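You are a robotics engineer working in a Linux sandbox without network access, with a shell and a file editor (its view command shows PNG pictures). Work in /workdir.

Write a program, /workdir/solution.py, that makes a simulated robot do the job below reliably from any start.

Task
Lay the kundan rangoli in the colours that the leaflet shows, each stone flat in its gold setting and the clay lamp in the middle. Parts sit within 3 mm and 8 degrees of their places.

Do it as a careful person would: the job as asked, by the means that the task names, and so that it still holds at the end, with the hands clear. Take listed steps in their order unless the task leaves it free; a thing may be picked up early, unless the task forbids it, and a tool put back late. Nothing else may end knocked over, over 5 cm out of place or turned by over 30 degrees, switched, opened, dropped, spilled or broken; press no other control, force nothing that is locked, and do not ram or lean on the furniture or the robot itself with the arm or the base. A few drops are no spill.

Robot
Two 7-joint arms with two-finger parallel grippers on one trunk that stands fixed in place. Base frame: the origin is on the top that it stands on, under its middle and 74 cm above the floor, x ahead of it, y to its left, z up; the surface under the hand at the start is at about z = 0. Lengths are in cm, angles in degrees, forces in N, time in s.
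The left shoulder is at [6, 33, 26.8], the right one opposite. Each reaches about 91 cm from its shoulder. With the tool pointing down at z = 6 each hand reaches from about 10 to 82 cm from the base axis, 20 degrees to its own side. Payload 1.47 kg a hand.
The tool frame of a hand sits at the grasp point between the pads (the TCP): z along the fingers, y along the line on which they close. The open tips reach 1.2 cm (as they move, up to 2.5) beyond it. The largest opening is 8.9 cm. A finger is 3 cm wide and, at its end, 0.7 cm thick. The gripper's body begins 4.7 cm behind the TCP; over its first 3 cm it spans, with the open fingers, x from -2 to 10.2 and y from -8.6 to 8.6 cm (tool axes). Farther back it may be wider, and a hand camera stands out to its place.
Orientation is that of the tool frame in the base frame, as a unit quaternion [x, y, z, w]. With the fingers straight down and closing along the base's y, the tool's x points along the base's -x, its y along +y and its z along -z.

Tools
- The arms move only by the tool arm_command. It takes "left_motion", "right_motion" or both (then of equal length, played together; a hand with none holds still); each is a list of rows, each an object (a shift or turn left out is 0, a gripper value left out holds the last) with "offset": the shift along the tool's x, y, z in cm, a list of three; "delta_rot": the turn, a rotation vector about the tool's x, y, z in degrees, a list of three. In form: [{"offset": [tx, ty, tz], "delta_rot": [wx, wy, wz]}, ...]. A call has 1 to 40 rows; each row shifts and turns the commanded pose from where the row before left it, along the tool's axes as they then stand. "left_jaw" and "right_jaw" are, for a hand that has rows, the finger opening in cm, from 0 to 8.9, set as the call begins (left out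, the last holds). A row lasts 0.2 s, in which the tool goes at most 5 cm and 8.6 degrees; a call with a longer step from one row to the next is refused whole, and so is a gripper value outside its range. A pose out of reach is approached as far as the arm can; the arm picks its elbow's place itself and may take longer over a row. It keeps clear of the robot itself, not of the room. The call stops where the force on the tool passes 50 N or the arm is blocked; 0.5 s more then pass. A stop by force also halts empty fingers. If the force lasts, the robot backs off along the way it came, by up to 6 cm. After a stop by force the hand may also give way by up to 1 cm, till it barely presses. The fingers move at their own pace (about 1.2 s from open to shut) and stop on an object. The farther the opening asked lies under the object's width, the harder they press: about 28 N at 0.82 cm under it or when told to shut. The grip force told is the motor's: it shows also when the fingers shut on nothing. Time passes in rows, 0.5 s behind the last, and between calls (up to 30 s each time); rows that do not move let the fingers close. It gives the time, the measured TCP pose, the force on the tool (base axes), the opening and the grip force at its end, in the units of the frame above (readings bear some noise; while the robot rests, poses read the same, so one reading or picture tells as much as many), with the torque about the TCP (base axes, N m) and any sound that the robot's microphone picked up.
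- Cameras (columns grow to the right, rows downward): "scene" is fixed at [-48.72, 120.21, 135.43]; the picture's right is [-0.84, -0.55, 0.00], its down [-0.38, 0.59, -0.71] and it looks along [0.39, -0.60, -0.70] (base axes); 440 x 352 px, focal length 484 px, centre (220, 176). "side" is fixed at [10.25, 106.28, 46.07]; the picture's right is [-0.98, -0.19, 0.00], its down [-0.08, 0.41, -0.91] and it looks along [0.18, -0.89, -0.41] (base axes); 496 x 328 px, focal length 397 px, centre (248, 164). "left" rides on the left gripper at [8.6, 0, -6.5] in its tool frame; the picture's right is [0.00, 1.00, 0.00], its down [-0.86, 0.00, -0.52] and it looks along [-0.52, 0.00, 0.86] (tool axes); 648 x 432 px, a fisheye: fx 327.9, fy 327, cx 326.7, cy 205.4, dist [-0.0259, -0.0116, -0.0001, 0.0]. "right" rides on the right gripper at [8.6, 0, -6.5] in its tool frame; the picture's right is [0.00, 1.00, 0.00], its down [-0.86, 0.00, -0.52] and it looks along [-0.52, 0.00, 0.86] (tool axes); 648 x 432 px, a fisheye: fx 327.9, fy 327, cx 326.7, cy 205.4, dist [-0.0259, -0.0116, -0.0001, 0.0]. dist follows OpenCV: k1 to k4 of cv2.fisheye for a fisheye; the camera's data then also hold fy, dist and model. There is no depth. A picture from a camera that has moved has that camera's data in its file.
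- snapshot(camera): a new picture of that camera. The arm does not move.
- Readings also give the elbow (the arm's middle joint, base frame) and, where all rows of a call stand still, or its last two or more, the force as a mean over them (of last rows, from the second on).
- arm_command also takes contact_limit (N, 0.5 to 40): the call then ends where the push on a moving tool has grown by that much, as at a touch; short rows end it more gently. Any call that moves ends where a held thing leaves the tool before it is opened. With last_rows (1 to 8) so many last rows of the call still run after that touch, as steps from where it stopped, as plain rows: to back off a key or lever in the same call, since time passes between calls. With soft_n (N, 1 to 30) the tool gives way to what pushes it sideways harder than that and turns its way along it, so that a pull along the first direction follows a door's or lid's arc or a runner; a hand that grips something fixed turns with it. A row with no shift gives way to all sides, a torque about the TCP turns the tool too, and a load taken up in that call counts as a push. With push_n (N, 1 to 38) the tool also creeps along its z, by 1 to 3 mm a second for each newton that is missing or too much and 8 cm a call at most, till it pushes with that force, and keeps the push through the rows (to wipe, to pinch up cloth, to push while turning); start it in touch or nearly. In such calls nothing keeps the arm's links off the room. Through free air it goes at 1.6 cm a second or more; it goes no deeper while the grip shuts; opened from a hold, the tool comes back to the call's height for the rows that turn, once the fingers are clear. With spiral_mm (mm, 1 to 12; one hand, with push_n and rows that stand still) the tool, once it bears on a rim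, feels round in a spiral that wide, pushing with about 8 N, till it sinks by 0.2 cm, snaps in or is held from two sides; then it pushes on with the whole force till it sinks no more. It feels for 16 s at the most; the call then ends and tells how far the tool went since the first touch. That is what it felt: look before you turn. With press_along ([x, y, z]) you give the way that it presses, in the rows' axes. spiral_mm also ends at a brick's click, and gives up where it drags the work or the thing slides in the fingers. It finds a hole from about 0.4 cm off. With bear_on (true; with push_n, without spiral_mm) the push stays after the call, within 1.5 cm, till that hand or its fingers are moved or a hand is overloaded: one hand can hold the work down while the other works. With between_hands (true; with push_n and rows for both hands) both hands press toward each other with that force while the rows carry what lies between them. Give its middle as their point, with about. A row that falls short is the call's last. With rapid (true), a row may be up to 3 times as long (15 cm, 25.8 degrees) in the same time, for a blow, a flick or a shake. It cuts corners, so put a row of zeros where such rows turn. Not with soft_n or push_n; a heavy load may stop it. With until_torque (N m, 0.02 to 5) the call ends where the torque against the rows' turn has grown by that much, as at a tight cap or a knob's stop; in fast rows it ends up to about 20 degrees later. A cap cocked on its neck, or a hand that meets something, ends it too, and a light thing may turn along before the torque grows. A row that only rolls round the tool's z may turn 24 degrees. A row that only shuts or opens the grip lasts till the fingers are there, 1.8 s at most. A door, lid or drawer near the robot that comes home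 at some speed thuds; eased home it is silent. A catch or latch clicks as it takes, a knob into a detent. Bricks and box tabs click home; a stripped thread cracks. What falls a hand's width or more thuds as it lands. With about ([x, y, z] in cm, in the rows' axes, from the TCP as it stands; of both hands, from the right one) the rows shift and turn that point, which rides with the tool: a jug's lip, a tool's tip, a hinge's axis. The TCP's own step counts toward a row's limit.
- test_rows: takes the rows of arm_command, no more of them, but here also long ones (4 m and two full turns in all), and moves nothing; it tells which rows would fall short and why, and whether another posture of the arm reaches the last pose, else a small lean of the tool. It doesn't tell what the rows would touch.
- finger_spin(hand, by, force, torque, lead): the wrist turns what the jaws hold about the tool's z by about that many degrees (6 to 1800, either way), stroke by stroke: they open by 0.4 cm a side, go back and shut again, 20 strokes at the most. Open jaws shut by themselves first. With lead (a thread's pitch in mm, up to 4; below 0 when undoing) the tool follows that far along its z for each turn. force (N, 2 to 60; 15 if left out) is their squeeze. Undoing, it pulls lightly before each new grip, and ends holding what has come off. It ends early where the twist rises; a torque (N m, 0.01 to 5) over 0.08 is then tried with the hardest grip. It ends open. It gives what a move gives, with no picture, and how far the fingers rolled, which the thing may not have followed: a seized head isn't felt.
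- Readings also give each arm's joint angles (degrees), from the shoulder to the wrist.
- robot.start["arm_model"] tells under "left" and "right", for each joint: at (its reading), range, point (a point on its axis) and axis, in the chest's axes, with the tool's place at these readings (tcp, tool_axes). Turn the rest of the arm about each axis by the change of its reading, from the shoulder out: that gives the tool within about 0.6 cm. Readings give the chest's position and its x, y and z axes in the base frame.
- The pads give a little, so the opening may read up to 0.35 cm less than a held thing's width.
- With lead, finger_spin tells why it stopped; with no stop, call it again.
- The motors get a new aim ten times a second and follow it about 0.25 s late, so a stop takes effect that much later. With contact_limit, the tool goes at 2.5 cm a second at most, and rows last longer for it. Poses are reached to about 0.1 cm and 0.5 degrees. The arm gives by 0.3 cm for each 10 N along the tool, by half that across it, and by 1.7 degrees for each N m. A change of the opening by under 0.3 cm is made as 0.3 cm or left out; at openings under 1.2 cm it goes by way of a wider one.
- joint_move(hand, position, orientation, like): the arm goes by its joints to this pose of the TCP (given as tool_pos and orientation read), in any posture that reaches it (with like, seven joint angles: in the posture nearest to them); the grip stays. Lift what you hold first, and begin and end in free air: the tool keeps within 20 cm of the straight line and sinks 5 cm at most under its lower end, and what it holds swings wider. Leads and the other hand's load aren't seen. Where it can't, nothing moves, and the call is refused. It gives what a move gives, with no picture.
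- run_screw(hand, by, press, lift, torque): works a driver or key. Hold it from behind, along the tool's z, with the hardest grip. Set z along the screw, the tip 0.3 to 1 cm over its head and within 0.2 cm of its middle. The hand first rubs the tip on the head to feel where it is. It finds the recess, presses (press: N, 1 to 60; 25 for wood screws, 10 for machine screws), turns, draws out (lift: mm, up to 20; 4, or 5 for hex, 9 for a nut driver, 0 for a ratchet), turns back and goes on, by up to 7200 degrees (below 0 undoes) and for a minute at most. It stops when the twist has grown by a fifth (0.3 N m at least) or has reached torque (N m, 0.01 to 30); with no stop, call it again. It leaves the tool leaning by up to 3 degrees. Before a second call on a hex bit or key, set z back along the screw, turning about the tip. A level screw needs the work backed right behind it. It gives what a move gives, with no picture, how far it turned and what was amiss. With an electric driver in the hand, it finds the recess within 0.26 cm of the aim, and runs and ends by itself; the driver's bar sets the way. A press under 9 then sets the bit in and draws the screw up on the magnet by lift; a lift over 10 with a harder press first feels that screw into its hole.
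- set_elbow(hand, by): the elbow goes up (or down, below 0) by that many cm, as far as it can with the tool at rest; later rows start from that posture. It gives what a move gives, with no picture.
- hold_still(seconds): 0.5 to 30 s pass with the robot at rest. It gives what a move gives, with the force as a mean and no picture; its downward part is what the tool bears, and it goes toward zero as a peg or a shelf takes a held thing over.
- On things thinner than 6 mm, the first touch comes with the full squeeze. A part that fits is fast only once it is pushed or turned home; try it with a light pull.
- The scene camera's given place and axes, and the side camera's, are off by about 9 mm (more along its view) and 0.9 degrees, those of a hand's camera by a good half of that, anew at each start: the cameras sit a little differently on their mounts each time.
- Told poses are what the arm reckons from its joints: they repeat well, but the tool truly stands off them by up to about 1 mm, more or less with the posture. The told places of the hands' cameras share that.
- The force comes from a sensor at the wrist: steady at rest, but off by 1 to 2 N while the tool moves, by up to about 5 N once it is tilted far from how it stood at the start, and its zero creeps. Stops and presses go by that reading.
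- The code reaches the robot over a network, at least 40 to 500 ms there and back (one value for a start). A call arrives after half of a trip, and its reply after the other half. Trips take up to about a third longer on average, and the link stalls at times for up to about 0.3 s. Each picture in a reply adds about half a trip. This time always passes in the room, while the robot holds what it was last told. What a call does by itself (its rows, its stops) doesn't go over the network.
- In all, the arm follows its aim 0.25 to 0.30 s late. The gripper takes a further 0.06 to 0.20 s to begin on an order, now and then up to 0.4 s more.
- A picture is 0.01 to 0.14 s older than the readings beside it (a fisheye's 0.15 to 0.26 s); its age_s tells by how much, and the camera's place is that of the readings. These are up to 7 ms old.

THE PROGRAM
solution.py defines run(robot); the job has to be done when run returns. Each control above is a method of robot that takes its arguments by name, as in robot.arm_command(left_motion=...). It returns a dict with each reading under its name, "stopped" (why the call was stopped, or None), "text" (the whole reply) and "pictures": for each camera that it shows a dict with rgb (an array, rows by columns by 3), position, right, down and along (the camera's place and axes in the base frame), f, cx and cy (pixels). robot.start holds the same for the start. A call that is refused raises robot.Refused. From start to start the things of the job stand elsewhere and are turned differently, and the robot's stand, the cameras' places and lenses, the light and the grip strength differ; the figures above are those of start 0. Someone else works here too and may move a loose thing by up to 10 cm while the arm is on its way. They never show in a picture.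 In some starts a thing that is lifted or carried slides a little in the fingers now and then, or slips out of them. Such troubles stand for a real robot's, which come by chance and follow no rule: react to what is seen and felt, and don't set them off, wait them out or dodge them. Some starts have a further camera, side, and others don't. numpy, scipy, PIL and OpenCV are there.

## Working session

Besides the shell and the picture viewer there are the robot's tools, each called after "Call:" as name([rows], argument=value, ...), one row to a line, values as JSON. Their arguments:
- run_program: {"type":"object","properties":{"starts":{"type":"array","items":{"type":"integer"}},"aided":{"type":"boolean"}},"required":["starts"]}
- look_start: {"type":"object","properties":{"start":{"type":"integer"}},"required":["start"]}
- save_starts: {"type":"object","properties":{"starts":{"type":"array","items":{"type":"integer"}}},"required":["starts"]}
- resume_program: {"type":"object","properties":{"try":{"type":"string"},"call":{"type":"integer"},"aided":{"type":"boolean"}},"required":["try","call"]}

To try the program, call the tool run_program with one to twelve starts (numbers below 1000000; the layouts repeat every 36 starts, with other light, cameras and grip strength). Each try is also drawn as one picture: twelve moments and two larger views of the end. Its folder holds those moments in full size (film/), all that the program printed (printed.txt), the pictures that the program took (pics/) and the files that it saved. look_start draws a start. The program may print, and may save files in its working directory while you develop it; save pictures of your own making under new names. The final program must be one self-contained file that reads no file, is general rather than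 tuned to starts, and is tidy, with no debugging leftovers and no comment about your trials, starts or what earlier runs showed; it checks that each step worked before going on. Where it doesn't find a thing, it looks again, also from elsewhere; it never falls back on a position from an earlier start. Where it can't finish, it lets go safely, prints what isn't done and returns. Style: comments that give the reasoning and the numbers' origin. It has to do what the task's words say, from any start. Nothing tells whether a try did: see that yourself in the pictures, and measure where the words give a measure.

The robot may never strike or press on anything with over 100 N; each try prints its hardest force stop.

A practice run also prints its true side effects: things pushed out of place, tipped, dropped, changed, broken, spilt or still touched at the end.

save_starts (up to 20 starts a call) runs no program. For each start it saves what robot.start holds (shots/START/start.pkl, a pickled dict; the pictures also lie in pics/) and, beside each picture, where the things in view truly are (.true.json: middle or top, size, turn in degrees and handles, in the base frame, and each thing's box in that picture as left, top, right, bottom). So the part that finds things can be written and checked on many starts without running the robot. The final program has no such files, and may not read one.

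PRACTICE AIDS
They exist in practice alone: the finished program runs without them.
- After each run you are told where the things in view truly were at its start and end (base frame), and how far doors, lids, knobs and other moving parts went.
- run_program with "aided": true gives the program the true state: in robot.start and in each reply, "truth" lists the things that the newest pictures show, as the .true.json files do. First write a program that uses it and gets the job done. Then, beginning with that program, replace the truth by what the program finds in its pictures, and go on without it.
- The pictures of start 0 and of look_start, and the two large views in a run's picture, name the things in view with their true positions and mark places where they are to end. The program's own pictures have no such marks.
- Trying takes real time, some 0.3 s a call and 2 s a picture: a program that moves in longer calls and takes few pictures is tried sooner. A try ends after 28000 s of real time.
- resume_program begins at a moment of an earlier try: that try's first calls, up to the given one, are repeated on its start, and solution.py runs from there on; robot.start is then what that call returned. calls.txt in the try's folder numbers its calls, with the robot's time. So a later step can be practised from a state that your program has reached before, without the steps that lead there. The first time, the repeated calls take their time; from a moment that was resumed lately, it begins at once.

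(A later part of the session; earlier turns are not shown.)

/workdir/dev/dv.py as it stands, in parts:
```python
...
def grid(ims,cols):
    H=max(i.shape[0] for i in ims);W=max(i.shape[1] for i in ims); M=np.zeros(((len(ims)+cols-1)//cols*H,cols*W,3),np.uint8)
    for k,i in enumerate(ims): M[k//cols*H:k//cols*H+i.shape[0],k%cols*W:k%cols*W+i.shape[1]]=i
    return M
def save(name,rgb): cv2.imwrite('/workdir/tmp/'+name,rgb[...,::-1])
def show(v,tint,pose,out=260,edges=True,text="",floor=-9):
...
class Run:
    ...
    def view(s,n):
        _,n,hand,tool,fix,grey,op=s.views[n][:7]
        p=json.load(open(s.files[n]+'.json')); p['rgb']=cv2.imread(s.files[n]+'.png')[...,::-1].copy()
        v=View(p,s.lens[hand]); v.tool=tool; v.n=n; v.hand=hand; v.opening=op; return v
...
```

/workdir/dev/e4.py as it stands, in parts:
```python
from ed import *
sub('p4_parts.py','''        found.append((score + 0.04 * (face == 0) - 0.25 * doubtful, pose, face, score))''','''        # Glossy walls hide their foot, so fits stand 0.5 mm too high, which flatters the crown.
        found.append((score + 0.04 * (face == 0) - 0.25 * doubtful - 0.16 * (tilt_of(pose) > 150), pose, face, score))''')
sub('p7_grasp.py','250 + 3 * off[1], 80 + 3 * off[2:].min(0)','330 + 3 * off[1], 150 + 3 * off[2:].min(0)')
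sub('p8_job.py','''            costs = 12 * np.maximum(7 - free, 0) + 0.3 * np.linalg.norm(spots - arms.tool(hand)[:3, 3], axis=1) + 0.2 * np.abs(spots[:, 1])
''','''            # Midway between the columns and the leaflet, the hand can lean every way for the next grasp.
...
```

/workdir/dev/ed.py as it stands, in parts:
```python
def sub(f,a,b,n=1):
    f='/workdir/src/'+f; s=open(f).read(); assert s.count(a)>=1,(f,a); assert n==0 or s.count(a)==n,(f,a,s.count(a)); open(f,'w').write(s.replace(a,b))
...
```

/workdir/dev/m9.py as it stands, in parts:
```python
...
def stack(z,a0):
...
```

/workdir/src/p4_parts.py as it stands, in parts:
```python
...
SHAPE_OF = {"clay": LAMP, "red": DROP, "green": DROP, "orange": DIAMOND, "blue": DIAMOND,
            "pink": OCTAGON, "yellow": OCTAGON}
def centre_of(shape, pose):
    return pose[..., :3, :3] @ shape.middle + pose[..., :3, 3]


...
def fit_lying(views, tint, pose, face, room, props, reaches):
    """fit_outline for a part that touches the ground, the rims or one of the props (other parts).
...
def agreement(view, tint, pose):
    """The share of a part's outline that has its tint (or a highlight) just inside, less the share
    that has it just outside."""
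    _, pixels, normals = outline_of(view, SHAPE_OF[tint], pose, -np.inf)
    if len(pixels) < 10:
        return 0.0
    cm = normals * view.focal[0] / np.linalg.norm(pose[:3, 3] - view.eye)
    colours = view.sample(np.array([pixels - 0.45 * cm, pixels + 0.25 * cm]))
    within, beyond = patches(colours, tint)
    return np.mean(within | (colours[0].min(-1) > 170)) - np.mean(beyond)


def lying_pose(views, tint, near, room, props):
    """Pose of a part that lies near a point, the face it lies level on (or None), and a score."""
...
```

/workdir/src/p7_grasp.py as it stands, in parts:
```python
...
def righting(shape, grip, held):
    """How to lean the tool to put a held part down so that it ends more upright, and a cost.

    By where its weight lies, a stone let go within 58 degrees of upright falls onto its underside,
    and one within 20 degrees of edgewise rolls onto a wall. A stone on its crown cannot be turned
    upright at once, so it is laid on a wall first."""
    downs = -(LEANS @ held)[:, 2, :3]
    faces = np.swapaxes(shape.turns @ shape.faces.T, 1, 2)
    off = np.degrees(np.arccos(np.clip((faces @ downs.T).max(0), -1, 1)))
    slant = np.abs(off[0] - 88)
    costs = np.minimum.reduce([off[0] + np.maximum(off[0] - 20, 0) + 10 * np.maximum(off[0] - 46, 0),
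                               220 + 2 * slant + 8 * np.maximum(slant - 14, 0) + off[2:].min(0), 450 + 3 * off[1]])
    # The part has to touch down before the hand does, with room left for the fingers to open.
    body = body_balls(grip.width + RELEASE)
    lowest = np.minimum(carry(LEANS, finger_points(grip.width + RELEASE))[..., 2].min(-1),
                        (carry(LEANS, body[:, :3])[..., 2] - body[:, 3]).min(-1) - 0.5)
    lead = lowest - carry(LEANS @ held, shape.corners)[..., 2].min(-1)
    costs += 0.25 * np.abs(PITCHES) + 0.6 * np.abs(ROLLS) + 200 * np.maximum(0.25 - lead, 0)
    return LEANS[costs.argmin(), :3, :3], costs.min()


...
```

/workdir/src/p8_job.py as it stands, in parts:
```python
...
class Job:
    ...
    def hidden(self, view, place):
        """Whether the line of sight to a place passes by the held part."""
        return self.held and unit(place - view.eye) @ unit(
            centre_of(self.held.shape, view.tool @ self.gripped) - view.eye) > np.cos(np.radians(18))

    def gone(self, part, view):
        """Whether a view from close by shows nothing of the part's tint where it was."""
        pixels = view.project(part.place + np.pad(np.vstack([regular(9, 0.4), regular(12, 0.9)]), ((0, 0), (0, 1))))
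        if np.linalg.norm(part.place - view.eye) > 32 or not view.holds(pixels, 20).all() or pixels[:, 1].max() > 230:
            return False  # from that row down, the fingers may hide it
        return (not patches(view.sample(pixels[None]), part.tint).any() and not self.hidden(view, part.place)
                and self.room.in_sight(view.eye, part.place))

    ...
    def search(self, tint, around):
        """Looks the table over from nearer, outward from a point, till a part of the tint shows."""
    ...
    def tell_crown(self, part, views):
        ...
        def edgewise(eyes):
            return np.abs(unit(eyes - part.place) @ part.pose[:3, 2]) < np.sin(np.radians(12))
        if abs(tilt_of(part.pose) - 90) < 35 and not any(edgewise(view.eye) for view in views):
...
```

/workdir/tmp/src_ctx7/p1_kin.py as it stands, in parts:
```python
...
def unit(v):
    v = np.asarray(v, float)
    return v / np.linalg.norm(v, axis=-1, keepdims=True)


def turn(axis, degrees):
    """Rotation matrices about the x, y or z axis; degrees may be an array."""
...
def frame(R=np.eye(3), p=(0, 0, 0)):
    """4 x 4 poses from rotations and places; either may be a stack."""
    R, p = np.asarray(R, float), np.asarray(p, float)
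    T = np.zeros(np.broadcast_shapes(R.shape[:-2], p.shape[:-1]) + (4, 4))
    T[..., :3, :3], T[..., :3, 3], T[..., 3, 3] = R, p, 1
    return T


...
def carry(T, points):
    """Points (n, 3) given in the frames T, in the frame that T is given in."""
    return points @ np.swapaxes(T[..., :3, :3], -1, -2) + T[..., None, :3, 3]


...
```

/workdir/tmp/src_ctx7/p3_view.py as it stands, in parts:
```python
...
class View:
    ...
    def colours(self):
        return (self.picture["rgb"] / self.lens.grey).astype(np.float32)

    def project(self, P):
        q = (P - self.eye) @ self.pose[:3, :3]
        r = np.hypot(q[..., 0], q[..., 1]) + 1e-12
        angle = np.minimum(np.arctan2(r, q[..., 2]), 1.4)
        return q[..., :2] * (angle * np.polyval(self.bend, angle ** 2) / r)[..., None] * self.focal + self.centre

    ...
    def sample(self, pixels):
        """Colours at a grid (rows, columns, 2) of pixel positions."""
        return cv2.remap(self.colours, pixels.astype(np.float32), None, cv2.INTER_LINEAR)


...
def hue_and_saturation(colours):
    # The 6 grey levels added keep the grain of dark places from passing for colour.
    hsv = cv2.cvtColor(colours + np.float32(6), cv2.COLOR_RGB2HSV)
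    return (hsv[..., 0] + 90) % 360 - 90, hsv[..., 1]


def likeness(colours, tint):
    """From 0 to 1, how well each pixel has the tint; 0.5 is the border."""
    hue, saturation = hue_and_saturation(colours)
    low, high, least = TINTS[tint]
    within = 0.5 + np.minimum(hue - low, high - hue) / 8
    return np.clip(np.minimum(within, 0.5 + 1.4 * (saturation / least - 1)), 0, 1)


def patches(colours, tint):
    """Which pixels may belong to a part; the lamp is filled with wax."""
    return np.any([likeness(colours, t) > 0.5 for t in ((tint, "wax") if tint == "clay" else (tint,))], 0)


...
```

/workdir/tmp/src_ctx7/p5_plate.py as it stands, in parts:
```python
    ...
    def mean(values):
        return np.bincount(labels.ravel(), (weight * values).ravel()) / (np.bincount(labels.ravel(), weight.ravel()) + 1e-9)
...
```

```bash
cd /workdir/dev && cat > t_side3.py <<'EOF'
from dv import *
import re
def flipped(T): return T@frame(turn('x',180),[0,0,1.64])
res=[];seen=set()
for f in sorted(glob.glob('/workdir/runs/025*/log.txt')):
    R=Run(f.split('/')[-2])
    for l in open(f).read().splitlines():
        if 'lying' not in l or not l.endswith('tilt 90'): continue
        m=re.search(r'lying (\w+) \[(.*?)\] \[(.*?)\].*d=\[(.*?)\]',l); tint=m.group(1); ns=tuple(map(int,m.group(2).split(','))); sh=SHAPE_OF[tint]
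        if len(ns)!=3 or (f,ns) in seen: continue
        seen.add((f,ns)); true=np.array(m.group(3).split(),float)-np.array(m.group(4).split(),float); V=[R.view(n) for n in ns]
        ok=lambda T: int(abs((centre_of(sh,T)-true)@T[:3,2])<.17)
        T,face,sc=lying_pose(V,tint,true,R.room,[]); T2,_,_=lying_pose(V[1:],tint,true,R.room,[])
        H=[fit_lying(V,tint,X,None,R.room,[],(4,2.5))[0] for X in (T,flipped(T))]
        s1=[fit_lying(V[-1:],tint,X,None,R.room,[],(2.5,))[1] for X in H]
        ag=[agreement(V[-1],tint,X) for X in H]
        # tint in the first step of the crown, at its ends, against the same place under the other hypothesis
        def crown(X):
            k=len(sh.corners)//5; ring=sh.corners[k:2*k]*[1,1,0]; pts=np.array([ring*s+[0,0,z] for s,z in ((.3,1.75),(.55,1.75),(.3,1.88))])
            return likeness(V[-1].sample(V[-1].project(carry(X,pts))),tint).mean()
        cr=[crown(X) for X in H]
        d=unit(V[-1].eye-true)@T[:3,2]
        r=(ok(T),ok(T2),ok(H[np.argmax(s1)]),ok(H[np.argmax(ag)]),ok(H[np.argmax(cr)])); res.append(r)
        if not all(r): print(f[-11:-8],tint,ns,r,'d %.2f'%d,[ok(X) for X in H],np.array(s1),np.array(ag),np.array(cr))
print(len(res),np.sum(res,0))
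EOF
python t_side3.py
```

```text
t58 red (63, 65, 67) (1, 1, 0, 1, 0) d 0.11 [1, 0] [0.69 0.76] [1. 1.] [0.32 0.85]
t58 green (358, 360, 362) (1, 1, 1, 0, 0) d 0.18 [1, 0] [0.71 0.64] [0.82 0.97] [0.18 1.  ]
t58 green (394, 396, 398) (1, 1, 1, 0, 0) d 0.01 [1, 0] [0.66 0.5 ] [0.95 1.  ] [0.24 0.4 ]
t58 green (429, 431, 433) (1, 0, 1, 1, 1) d 0.01 [1, 0] [0.74 0.54] [1. 1.] [1.   0.72]
t58 pink (568, 570, 572) (1, 1, 1, 1, 0) d 0.17 [1, 0] [0.78 0.65] [0.98 0.98] [0.82 1.  ]
t61 red (100, 102, 104) (1, 1, 1, 1, 0) d 0.10 [1, 0] [0.83 0.65] [0.98 0.98] [0.93 0.99]
t61 red (167, 169, 171) (1, 1, 1, 0, 1) d -0.22 [1, 0] [0.78 0.58] [0.78 0.78] [1.  0.3]
t61 red (211, 213, 215) (0, 0, 1, 1, 1) d 0.13 [0, 1] [0.65 0.83] [0.99 1.  ] [0.11 1.  ]
t61 red (222, 224, 226) (1, 0, 1, 1, 1) d -0.13 [1, 0] [0.86 0.65] [1.   0.99] [1.   0.11]
t61 red (257, 259, 261) (1, 0, 1, 1, 0) d 0.14 [1, 0] [0.85 0.68] [1. 1.] [0.85 1.  ]
t62 red (122, 124, 126) (1, 1, 0, 1, 0) d 0.50 [1, 0] [0.76 0.79] [1. 1.] [0.99 1.  ]
t62 green (378, 380, 382) (1, 0, 1, 1, 0) d 0.13 [1, 0] [0.74 0.61] [1. 1.] [0.87 0.96]
t62 green (429, 431, 433) (0, 0, 1, 0, 0) d -0.16 [0, 1] [0.7  0.78] [1. 1.] [1.  0.8]
t62 green (476, 478, 480) (1, 1, 1, 1, 0) d 0.06 [1, 0] [0.8  0.57] [1. 1.] [0.74 0.9 ]
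t62 green (493, 495, 497) (1, 0, 1, 1, 1) d -0.14 [1, 0] [0.75 0.63] [1.   0.77] [1. 0.]
t62 green (543, 545, 547) (1, 0, 1, 1, 1) d 0.19 [1, 0] [0.84 0.67] [1. 1.] [0.95 0.95]
t62 green (560, 562, 564) (1, 1, 0, 1, 1) d -0.16 [1, 0] [0.65 0.71] [1.   0.77] [0.98 0.  ]
t62 green (594, 596, 598) (1, 0, 1, 1, 1) d -0.10 [1, 0] [0.82 0.63] [1.   0.81] [1. 0.]
t62 orange (626, 628, 630) (1, 0, 1, 1, 1) d -0.12 [1, 0] [0.62 0.59] [0.98 0.91] [1.   0.02]
t66 green (414, 416, 418) (0, 1, 1, 0, 1) d 0.06 [0, 1] [0.57 0.85] [1. 1.] [0. 1.]
t66 green (444, 446, 448) (1, 1, 1, 1, 0) d 0.16 [1, 0] [0.77 0.51] [1. 1.] [0.63 0.97]
t66 green (475, 477, 479) (0, 0, 0, 1, 1) d 0.15 [0, 1] [0.66 0.58] [0.94 1.  ] [0.06 1.  ]
t66 green (509, 511, 513) (1, 1, 1, 1, 0) d 0.20 [1, 0] [0.8  0.62] [1. 1.] [0.98 1.  ]
t66 green (544, 546, 548) (0, 1, 1, 0, 0) d -0.19 [0, 1] [0.69 0.76] [1. 1.] [1. 1.]
t66 green (648, 650, 652) (1, 0, 1, 1, 1) d 0.15 [1, 0] [0.81 0.54] [1. 1.] [1.   0.98]
50 [45 38 46 44 37]
```

```bash
cd /workdir && sl(){ awk -F'[][ ]+' -v a=$2 -v b=$3 '$2>=a && $2<=b' runs/$1/log.txt | grep -v "plate \|touch\|seated\|refit" | cut -c1-200 | sed 's/  */ /g; s/props . cpu ...//; s/q \[.*//'; }; sl 025_start66 385 400; echo; sl 025_start66 614 634; echo; sl 025_start58 84 98; echo; sl 025_start58 172 200; echo; sl 025_start61 596 606
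```

```text
[ 386 878] lying green [384, 386] [42.48 26.77 2.52] tilt 90.2 yaw -175.8 face 5 score 0.68  TRUE d=[-0.02 0.07 0.02] yaw -177.0 tilt 90
[ 388 881] lying green [384, 386, 388] [42.49 26.76 2.5 ] tilt 90.1 yaw -175.8 face 5 score 0.70  TRUE d=[-0.01 0.06 0. ] yaw -177.0 tilt 90
[ 388 881] grasp left ASIDE tool [44.07 26.88 4.2 ] tilt 16 open 3.1 cost 149 
[ 391 890] arm_command left at [44.13 26.9 4.12] w 3.12 F [-0.6, 0.1, -0.2] 
[ 393 894] arm_command left at [45.18 26.96 10.62] w 1.96 F [-0.7, -0.3, -0.9] 
[ 393 894] put aside
[ 394 895] joint_move left at [42.74 25.39 10.85] w 1.12 F [-0.3, -0.7, 0.4] STOP:(left hand): the held thing left the tool; the commanded pose OFF 71 [ -42. 12. 51. 127. -7. 61. -163.
[ 394 895] !! SETBACK the arm did not arrive: stopped (left hand): the held thing left the tool; the commanded pose is now the measured one (fit 0.73)
[ 394 895] put aside
[ 394 895] !! SETBACK the green drop is not in the fingers (fit 0.73)
[ 398 899] == flip green drop [20.25 42.56 1.9 ] to 1

[ 615 1442] lying green [613, 615] [42.58 27.61 1.9 ] tilt 0.0 yaw 174.5 face 0 score 0.79  TRUE d=[-0.02 0.01 -0. ] yaw 175.0 tilt 0
[ 615 1442] grasp left ASIDE tool [42.5 27.62 3.98] tilt 40 open 4.4 cost 363 
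[ 618 1452] arm_command left at [42.5 27.62 3.95] w 4.36 F [-0.6, -0.3, 0.6] 
[ 620 1456] arm_command left at [39.38 27.94 10.45] w 3.28 F [-0.5, -0.3, 0.1] 
[ 620 1456] put aside
[ 621 1456] REFUSED joint_move it found no way there; nothing moved [ 47.2 -32.4 -57.7 168.2 -125.1 16.6 -79.3] [ 37. 17. 2. 124. -37. 78. 150.]
[ 623 1464] joint_move left at [42.97 21.87 10.76] w 2.35 F [-0.5, -0.9, 0.5] STOP:(left hand): the held thing left the tool; the commanded pose 
[ 623 1464] !! SETBACK the arm did not arrive: stopped (left hand): the held thing left the tool; the commanded pose is now the measured one (fit 0.59)
[ 623 1464] put aside
[ 623 1464] !! SETBACK the green drop is not in the fingers (fit 0.59)
[ 625 1466] new part green drop [43.63 24.28 1.9 ] 25
[ 627 1470] == flip green drop [44.06 23.87 1.9 ] to 1
[ 631 1476] new part blue diamond [44.39 23.99 1.9 ] 25
[ 631 1476] gone green drop [43.8 24.22 1.9 ]
[ 631 1476] !! SETBACK the green drop is no longer where it was (fit 0.59)
[ 631 1476] == flip green drop [31.32 54.33 1. ] to 1

[ 84 178] lying red [82, 84] [24.24 16.52 1.9 ] tilt 180.0 yaw -88.8 face 1 score 0.85  TRUE d=[0.04 0.02 0. ] yaw -89.0 tilt 180
[ 84 178] == flip red drop [24.24 16.52 1.9 ] to 0
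[ 88 184] lying red [86, 88] [24.25 16.5 1.92] tilt 180.0 yaw -88.9 face 1 score 0.84  TRUE d=[ 0.05 -0. 0.02] yaw -89.0 tilt 180
[ 88 184] grasp left ASIDE tool [24.26 15.97 3.96] tilt 32 open 4.4 cost 354 
[ 91 192] arm_command left at [24.15 15.89 3.9 ] w 4.51 F [0.3, 0.2, 0.1] 
[ 93 197] arm_command left at [24.25 13.52 10.45] w 2.4 F [0.3, 0.1, 0.0] STOP:in row 14 (left hand): the held thing left the tool; the comma 
[ 93 197] !! SETBACK the red drop is not in the fingers (fit 0.64)
[ 95 200] new part red drop [19.67 17.31 1.9 ] 24
[ 97 202] == flip red drop [19.36 18.5 1.9 ] to 0

[ 173 387] arm_command left at [22. 17.63 10.65] w 1.96 F [0.2, 0.0, -0.3] 
[ 173 387] put aside
[ 175 390] set down [24.32 25.25 3.16] tilt 48.0 yaw 44.4 tool [24.72 23.75 4.83] tilt 55
[ 176 398] arm_command left at [24.76 23.92 4.8 ] w 1.96 F [0.3, 0.0, -0.1] STOP:in row 32 (left hand): the force on the tool changed by as muc 
[ 177 403] arm_command left at [28.64 18.34 10.93] w 3.17 F [0.2, -0.1, -1.2] 
[ 177 403] == flip red drop [24.36 25.41 3.13] to 0
[ 180 405] new part red drop [21.51 28.27 1.9 ] 22
[ 180 405] gone red drop [24.36 25.41 3.13]
[ 180 405] !! SETBACK the red drop is no longer where it was (fit 0.65)
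[ 180 405] == flip red drop [21.51 28.27 1.9 ] to 0
[ 184 413] lying red [182, 184] [21.77 28.31 1.91] tilt 179.0 yaw 30.3 face None score 0.72  TRUE d=[0.07 0.01 0.01] yaw 30.0 tilt 180
[ 184 413] lying orange [182, 184] None face None score 0.00  
[ 184 413] lying pink [182, 184] None face None score 0.00  
[ 184 413] grasp left ASIDE tool [21.81 26.96 4.67] tilt 25 open 4.7 cost 580 
[ 187 421] arm_command left at [21.79 26.98 4.71] w 4.64 F [0.3, -0.5, -0.2] 
[ 189 426] arm_command left at [23.47 24.42 11.51] w 2.35 F [0.2, 0.0, -0.2] 
[ 189 426] !! SETBACK the red drop is not in the fingers (fit 0.76)
[ 191 429] new part red drop [21.19 28.42 1.9 ] 24
[ 193 430] == flip red drop [21.19 28.42 1.9 ] to 0
[ 197 438] lying red [195, 197] [21.6 28.63 1.89] tilt 180.0 yaw 30.0 face 1 score 0.71  TRUE d=[ 0.1 0.03 -0.01] yaw 30.0 tilt 180
[ 197 438] lying orange [195, 197] None face None score 0.00  
[ 197 438] lying pink [195, 197] None face None score 0.00  
[ 197 438] grasp NONE
[ 197 438] == handle orange diamond [19.58 32.85 1.9 ] setbacks 0 seen 30 False

[ 597 1306] lying pink [593, 595, 597] [23.99 36.85 2.19] tilt 90.1 yaw 30.4 face 2 score 0.86  
[ 597 1306] grasp left ASIDE tool [23.14 38.28 3.86] tilt 48 open 3.6 cost 54 
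[ 600 1316] arm_command left at [23.14 38.29 3.81] w 3.73 F [1.3, -1.0, -0.3] 
[ 602 1321] arm_command left at [21.14 41.76 10.25] w 2.48 F [1.3, -0.9, -0.7] 
[ 602 1321] put aside
[ 603 1324] joint_move left at [22. 40.73 11.71] w 1.64 F [1.5, -0.8, -0.6] STOP:(left hand): the held thing left the tool; the commanded pose OFF 15 [ -66. -22. -8. 168. 32. 73. -153.
[ 604 1326] !! SETBACK the pink octagon is not in the fingers (fit 0.77)
[ 606 1330] new part pink octagon [22.69 36.72 1.9 ] 24
```

```bash
cd /workdir/dev && cat > t_v.py <<'EOF'
from dv import *
R=Run('025_start66'); ims=[]
for n in [n for n in R.views if 624<=n<=631]:
    v=R.view(n); P=np.array([44.06,24.06,1.9]); c=v.project(P); h=5*328/np.linalg.norm(P-v.eye); g=np.linspace(-h,h,260)
    uv=(np.stack(np.meshgrid(g,g),-1)+c).astype(np.float32); im=cv2.remap(v.picture['rgb'],uv,None,cv2.INTER_CUBIC)
    col=v.sample(v.project(P+[0,0,1])[None,None]); print(n,col,hue_and_saturation(col),unit(v.eye-P)); ims.append(im)
save('a.png',grid(ims,4))
EOF
python t_v.py
```

```text
625 [[[28.84 95.89 56.88]]] (array([[145.1]], dtype=float32), array([[0.66]], dtype=float32)) [0.31 0.13 0.94]
627 [[[ 67.67 119.78  94.17]]] (array([[150.51]], dtype=float32), array([[0.41]], dtype=float32)) [ 0.15 -0.21  0.96]
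629 [[[27.78 93.52 57.43]]] (array([[147.06]], dtype=float32), array([[0.66]], dtype=float32)) [0.48 0.28 0.83]
631 [[[188.57 222.4  278.28]]] (array([[217.37]], dtype=float32), array([[0.32]], dtype=float32)) [ 0.24 -0.43  0.87]
```

View /workdir/tmp/a.png

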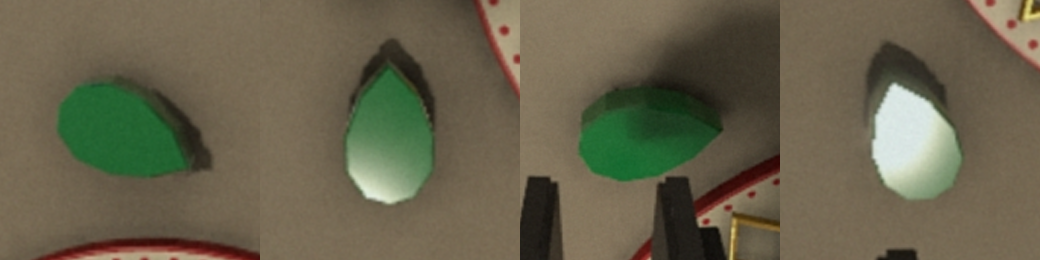

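```bash
cd /workdir/dev && python - <<'EOF'
from ed import *
sub('p3_view.py','''def likeness(colours, tint):
    """From 0 to 1, how well each pixel has the tint; 0.5 is the border."""
    hue, saturation = hue_and_saturation(colours)
''','''def glare(colours):
    """Where a facet mirrors the light."""
    return colours.min(-1) > 170


def likeness(colours, tint):
    """From 0 to 1, how well each pixel has the tint; 0.5 is the border."""
    hue, saturation = hue_and_saturation(colours)
    if tint == "blue":
        saturation = saturation * (colours.min(-1) < 140)  # clipped white turns blue in the balance
''')
sub('p4_parts.py',"within | (colours[0].min(-1) > 170)","within | glare(colours[0])")
sub('p8_job.py',"""        return (not patches(view.sample(pixels[None]), part.tint).any() and not self.hidden(view, part.place)
""","""        colours = view.sample(pixels[None])
        return (not (patches(colours, part.tint) | glare(colours)).any() and not self.hidden(view, part.place)
""")
sub('p8_job.py',"np.sin(np.radians(12))","np.sin(np.radians(5))")
sub('p7_grasp.py',"slant = np.abs(off[0] - 88)","slant = np.maximum(off[0] - 82, 0)")
sub('p7_grasp.py',"8 * np.maximum(slant - 14, 0)","8 * np.maximum(slant - 20, 0)")
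EOF
../build.sh; cat > t_v.py <<'EOF'
from dv import *
R=Run('023_start37'); ims=[]; T=frame(p=[61.17,-20.08,0])
for n in (57,59,63,65,69,72,78,80):
    v=R.view(n); ims.append(show(v,'clay',T,240,text=str(n)))
for name in ('023_start38','023_start46','023_start50','023_start51','023_start55','020_start6','020_start11','020_start8'):
    R=Run(name); e=[e for e in R.log if e[0]=='lying' and e[3]=='clay' and e[5][0] is not None][0]
    ims.append(show(R.view(e[2][-1]),'clay',e[5][0],240,text=name[-2:]+' %.2f'%e[5][2]))
save('a.png',grid(ims,4))
EOF
python t_v.py
```

```text
(no output)
```

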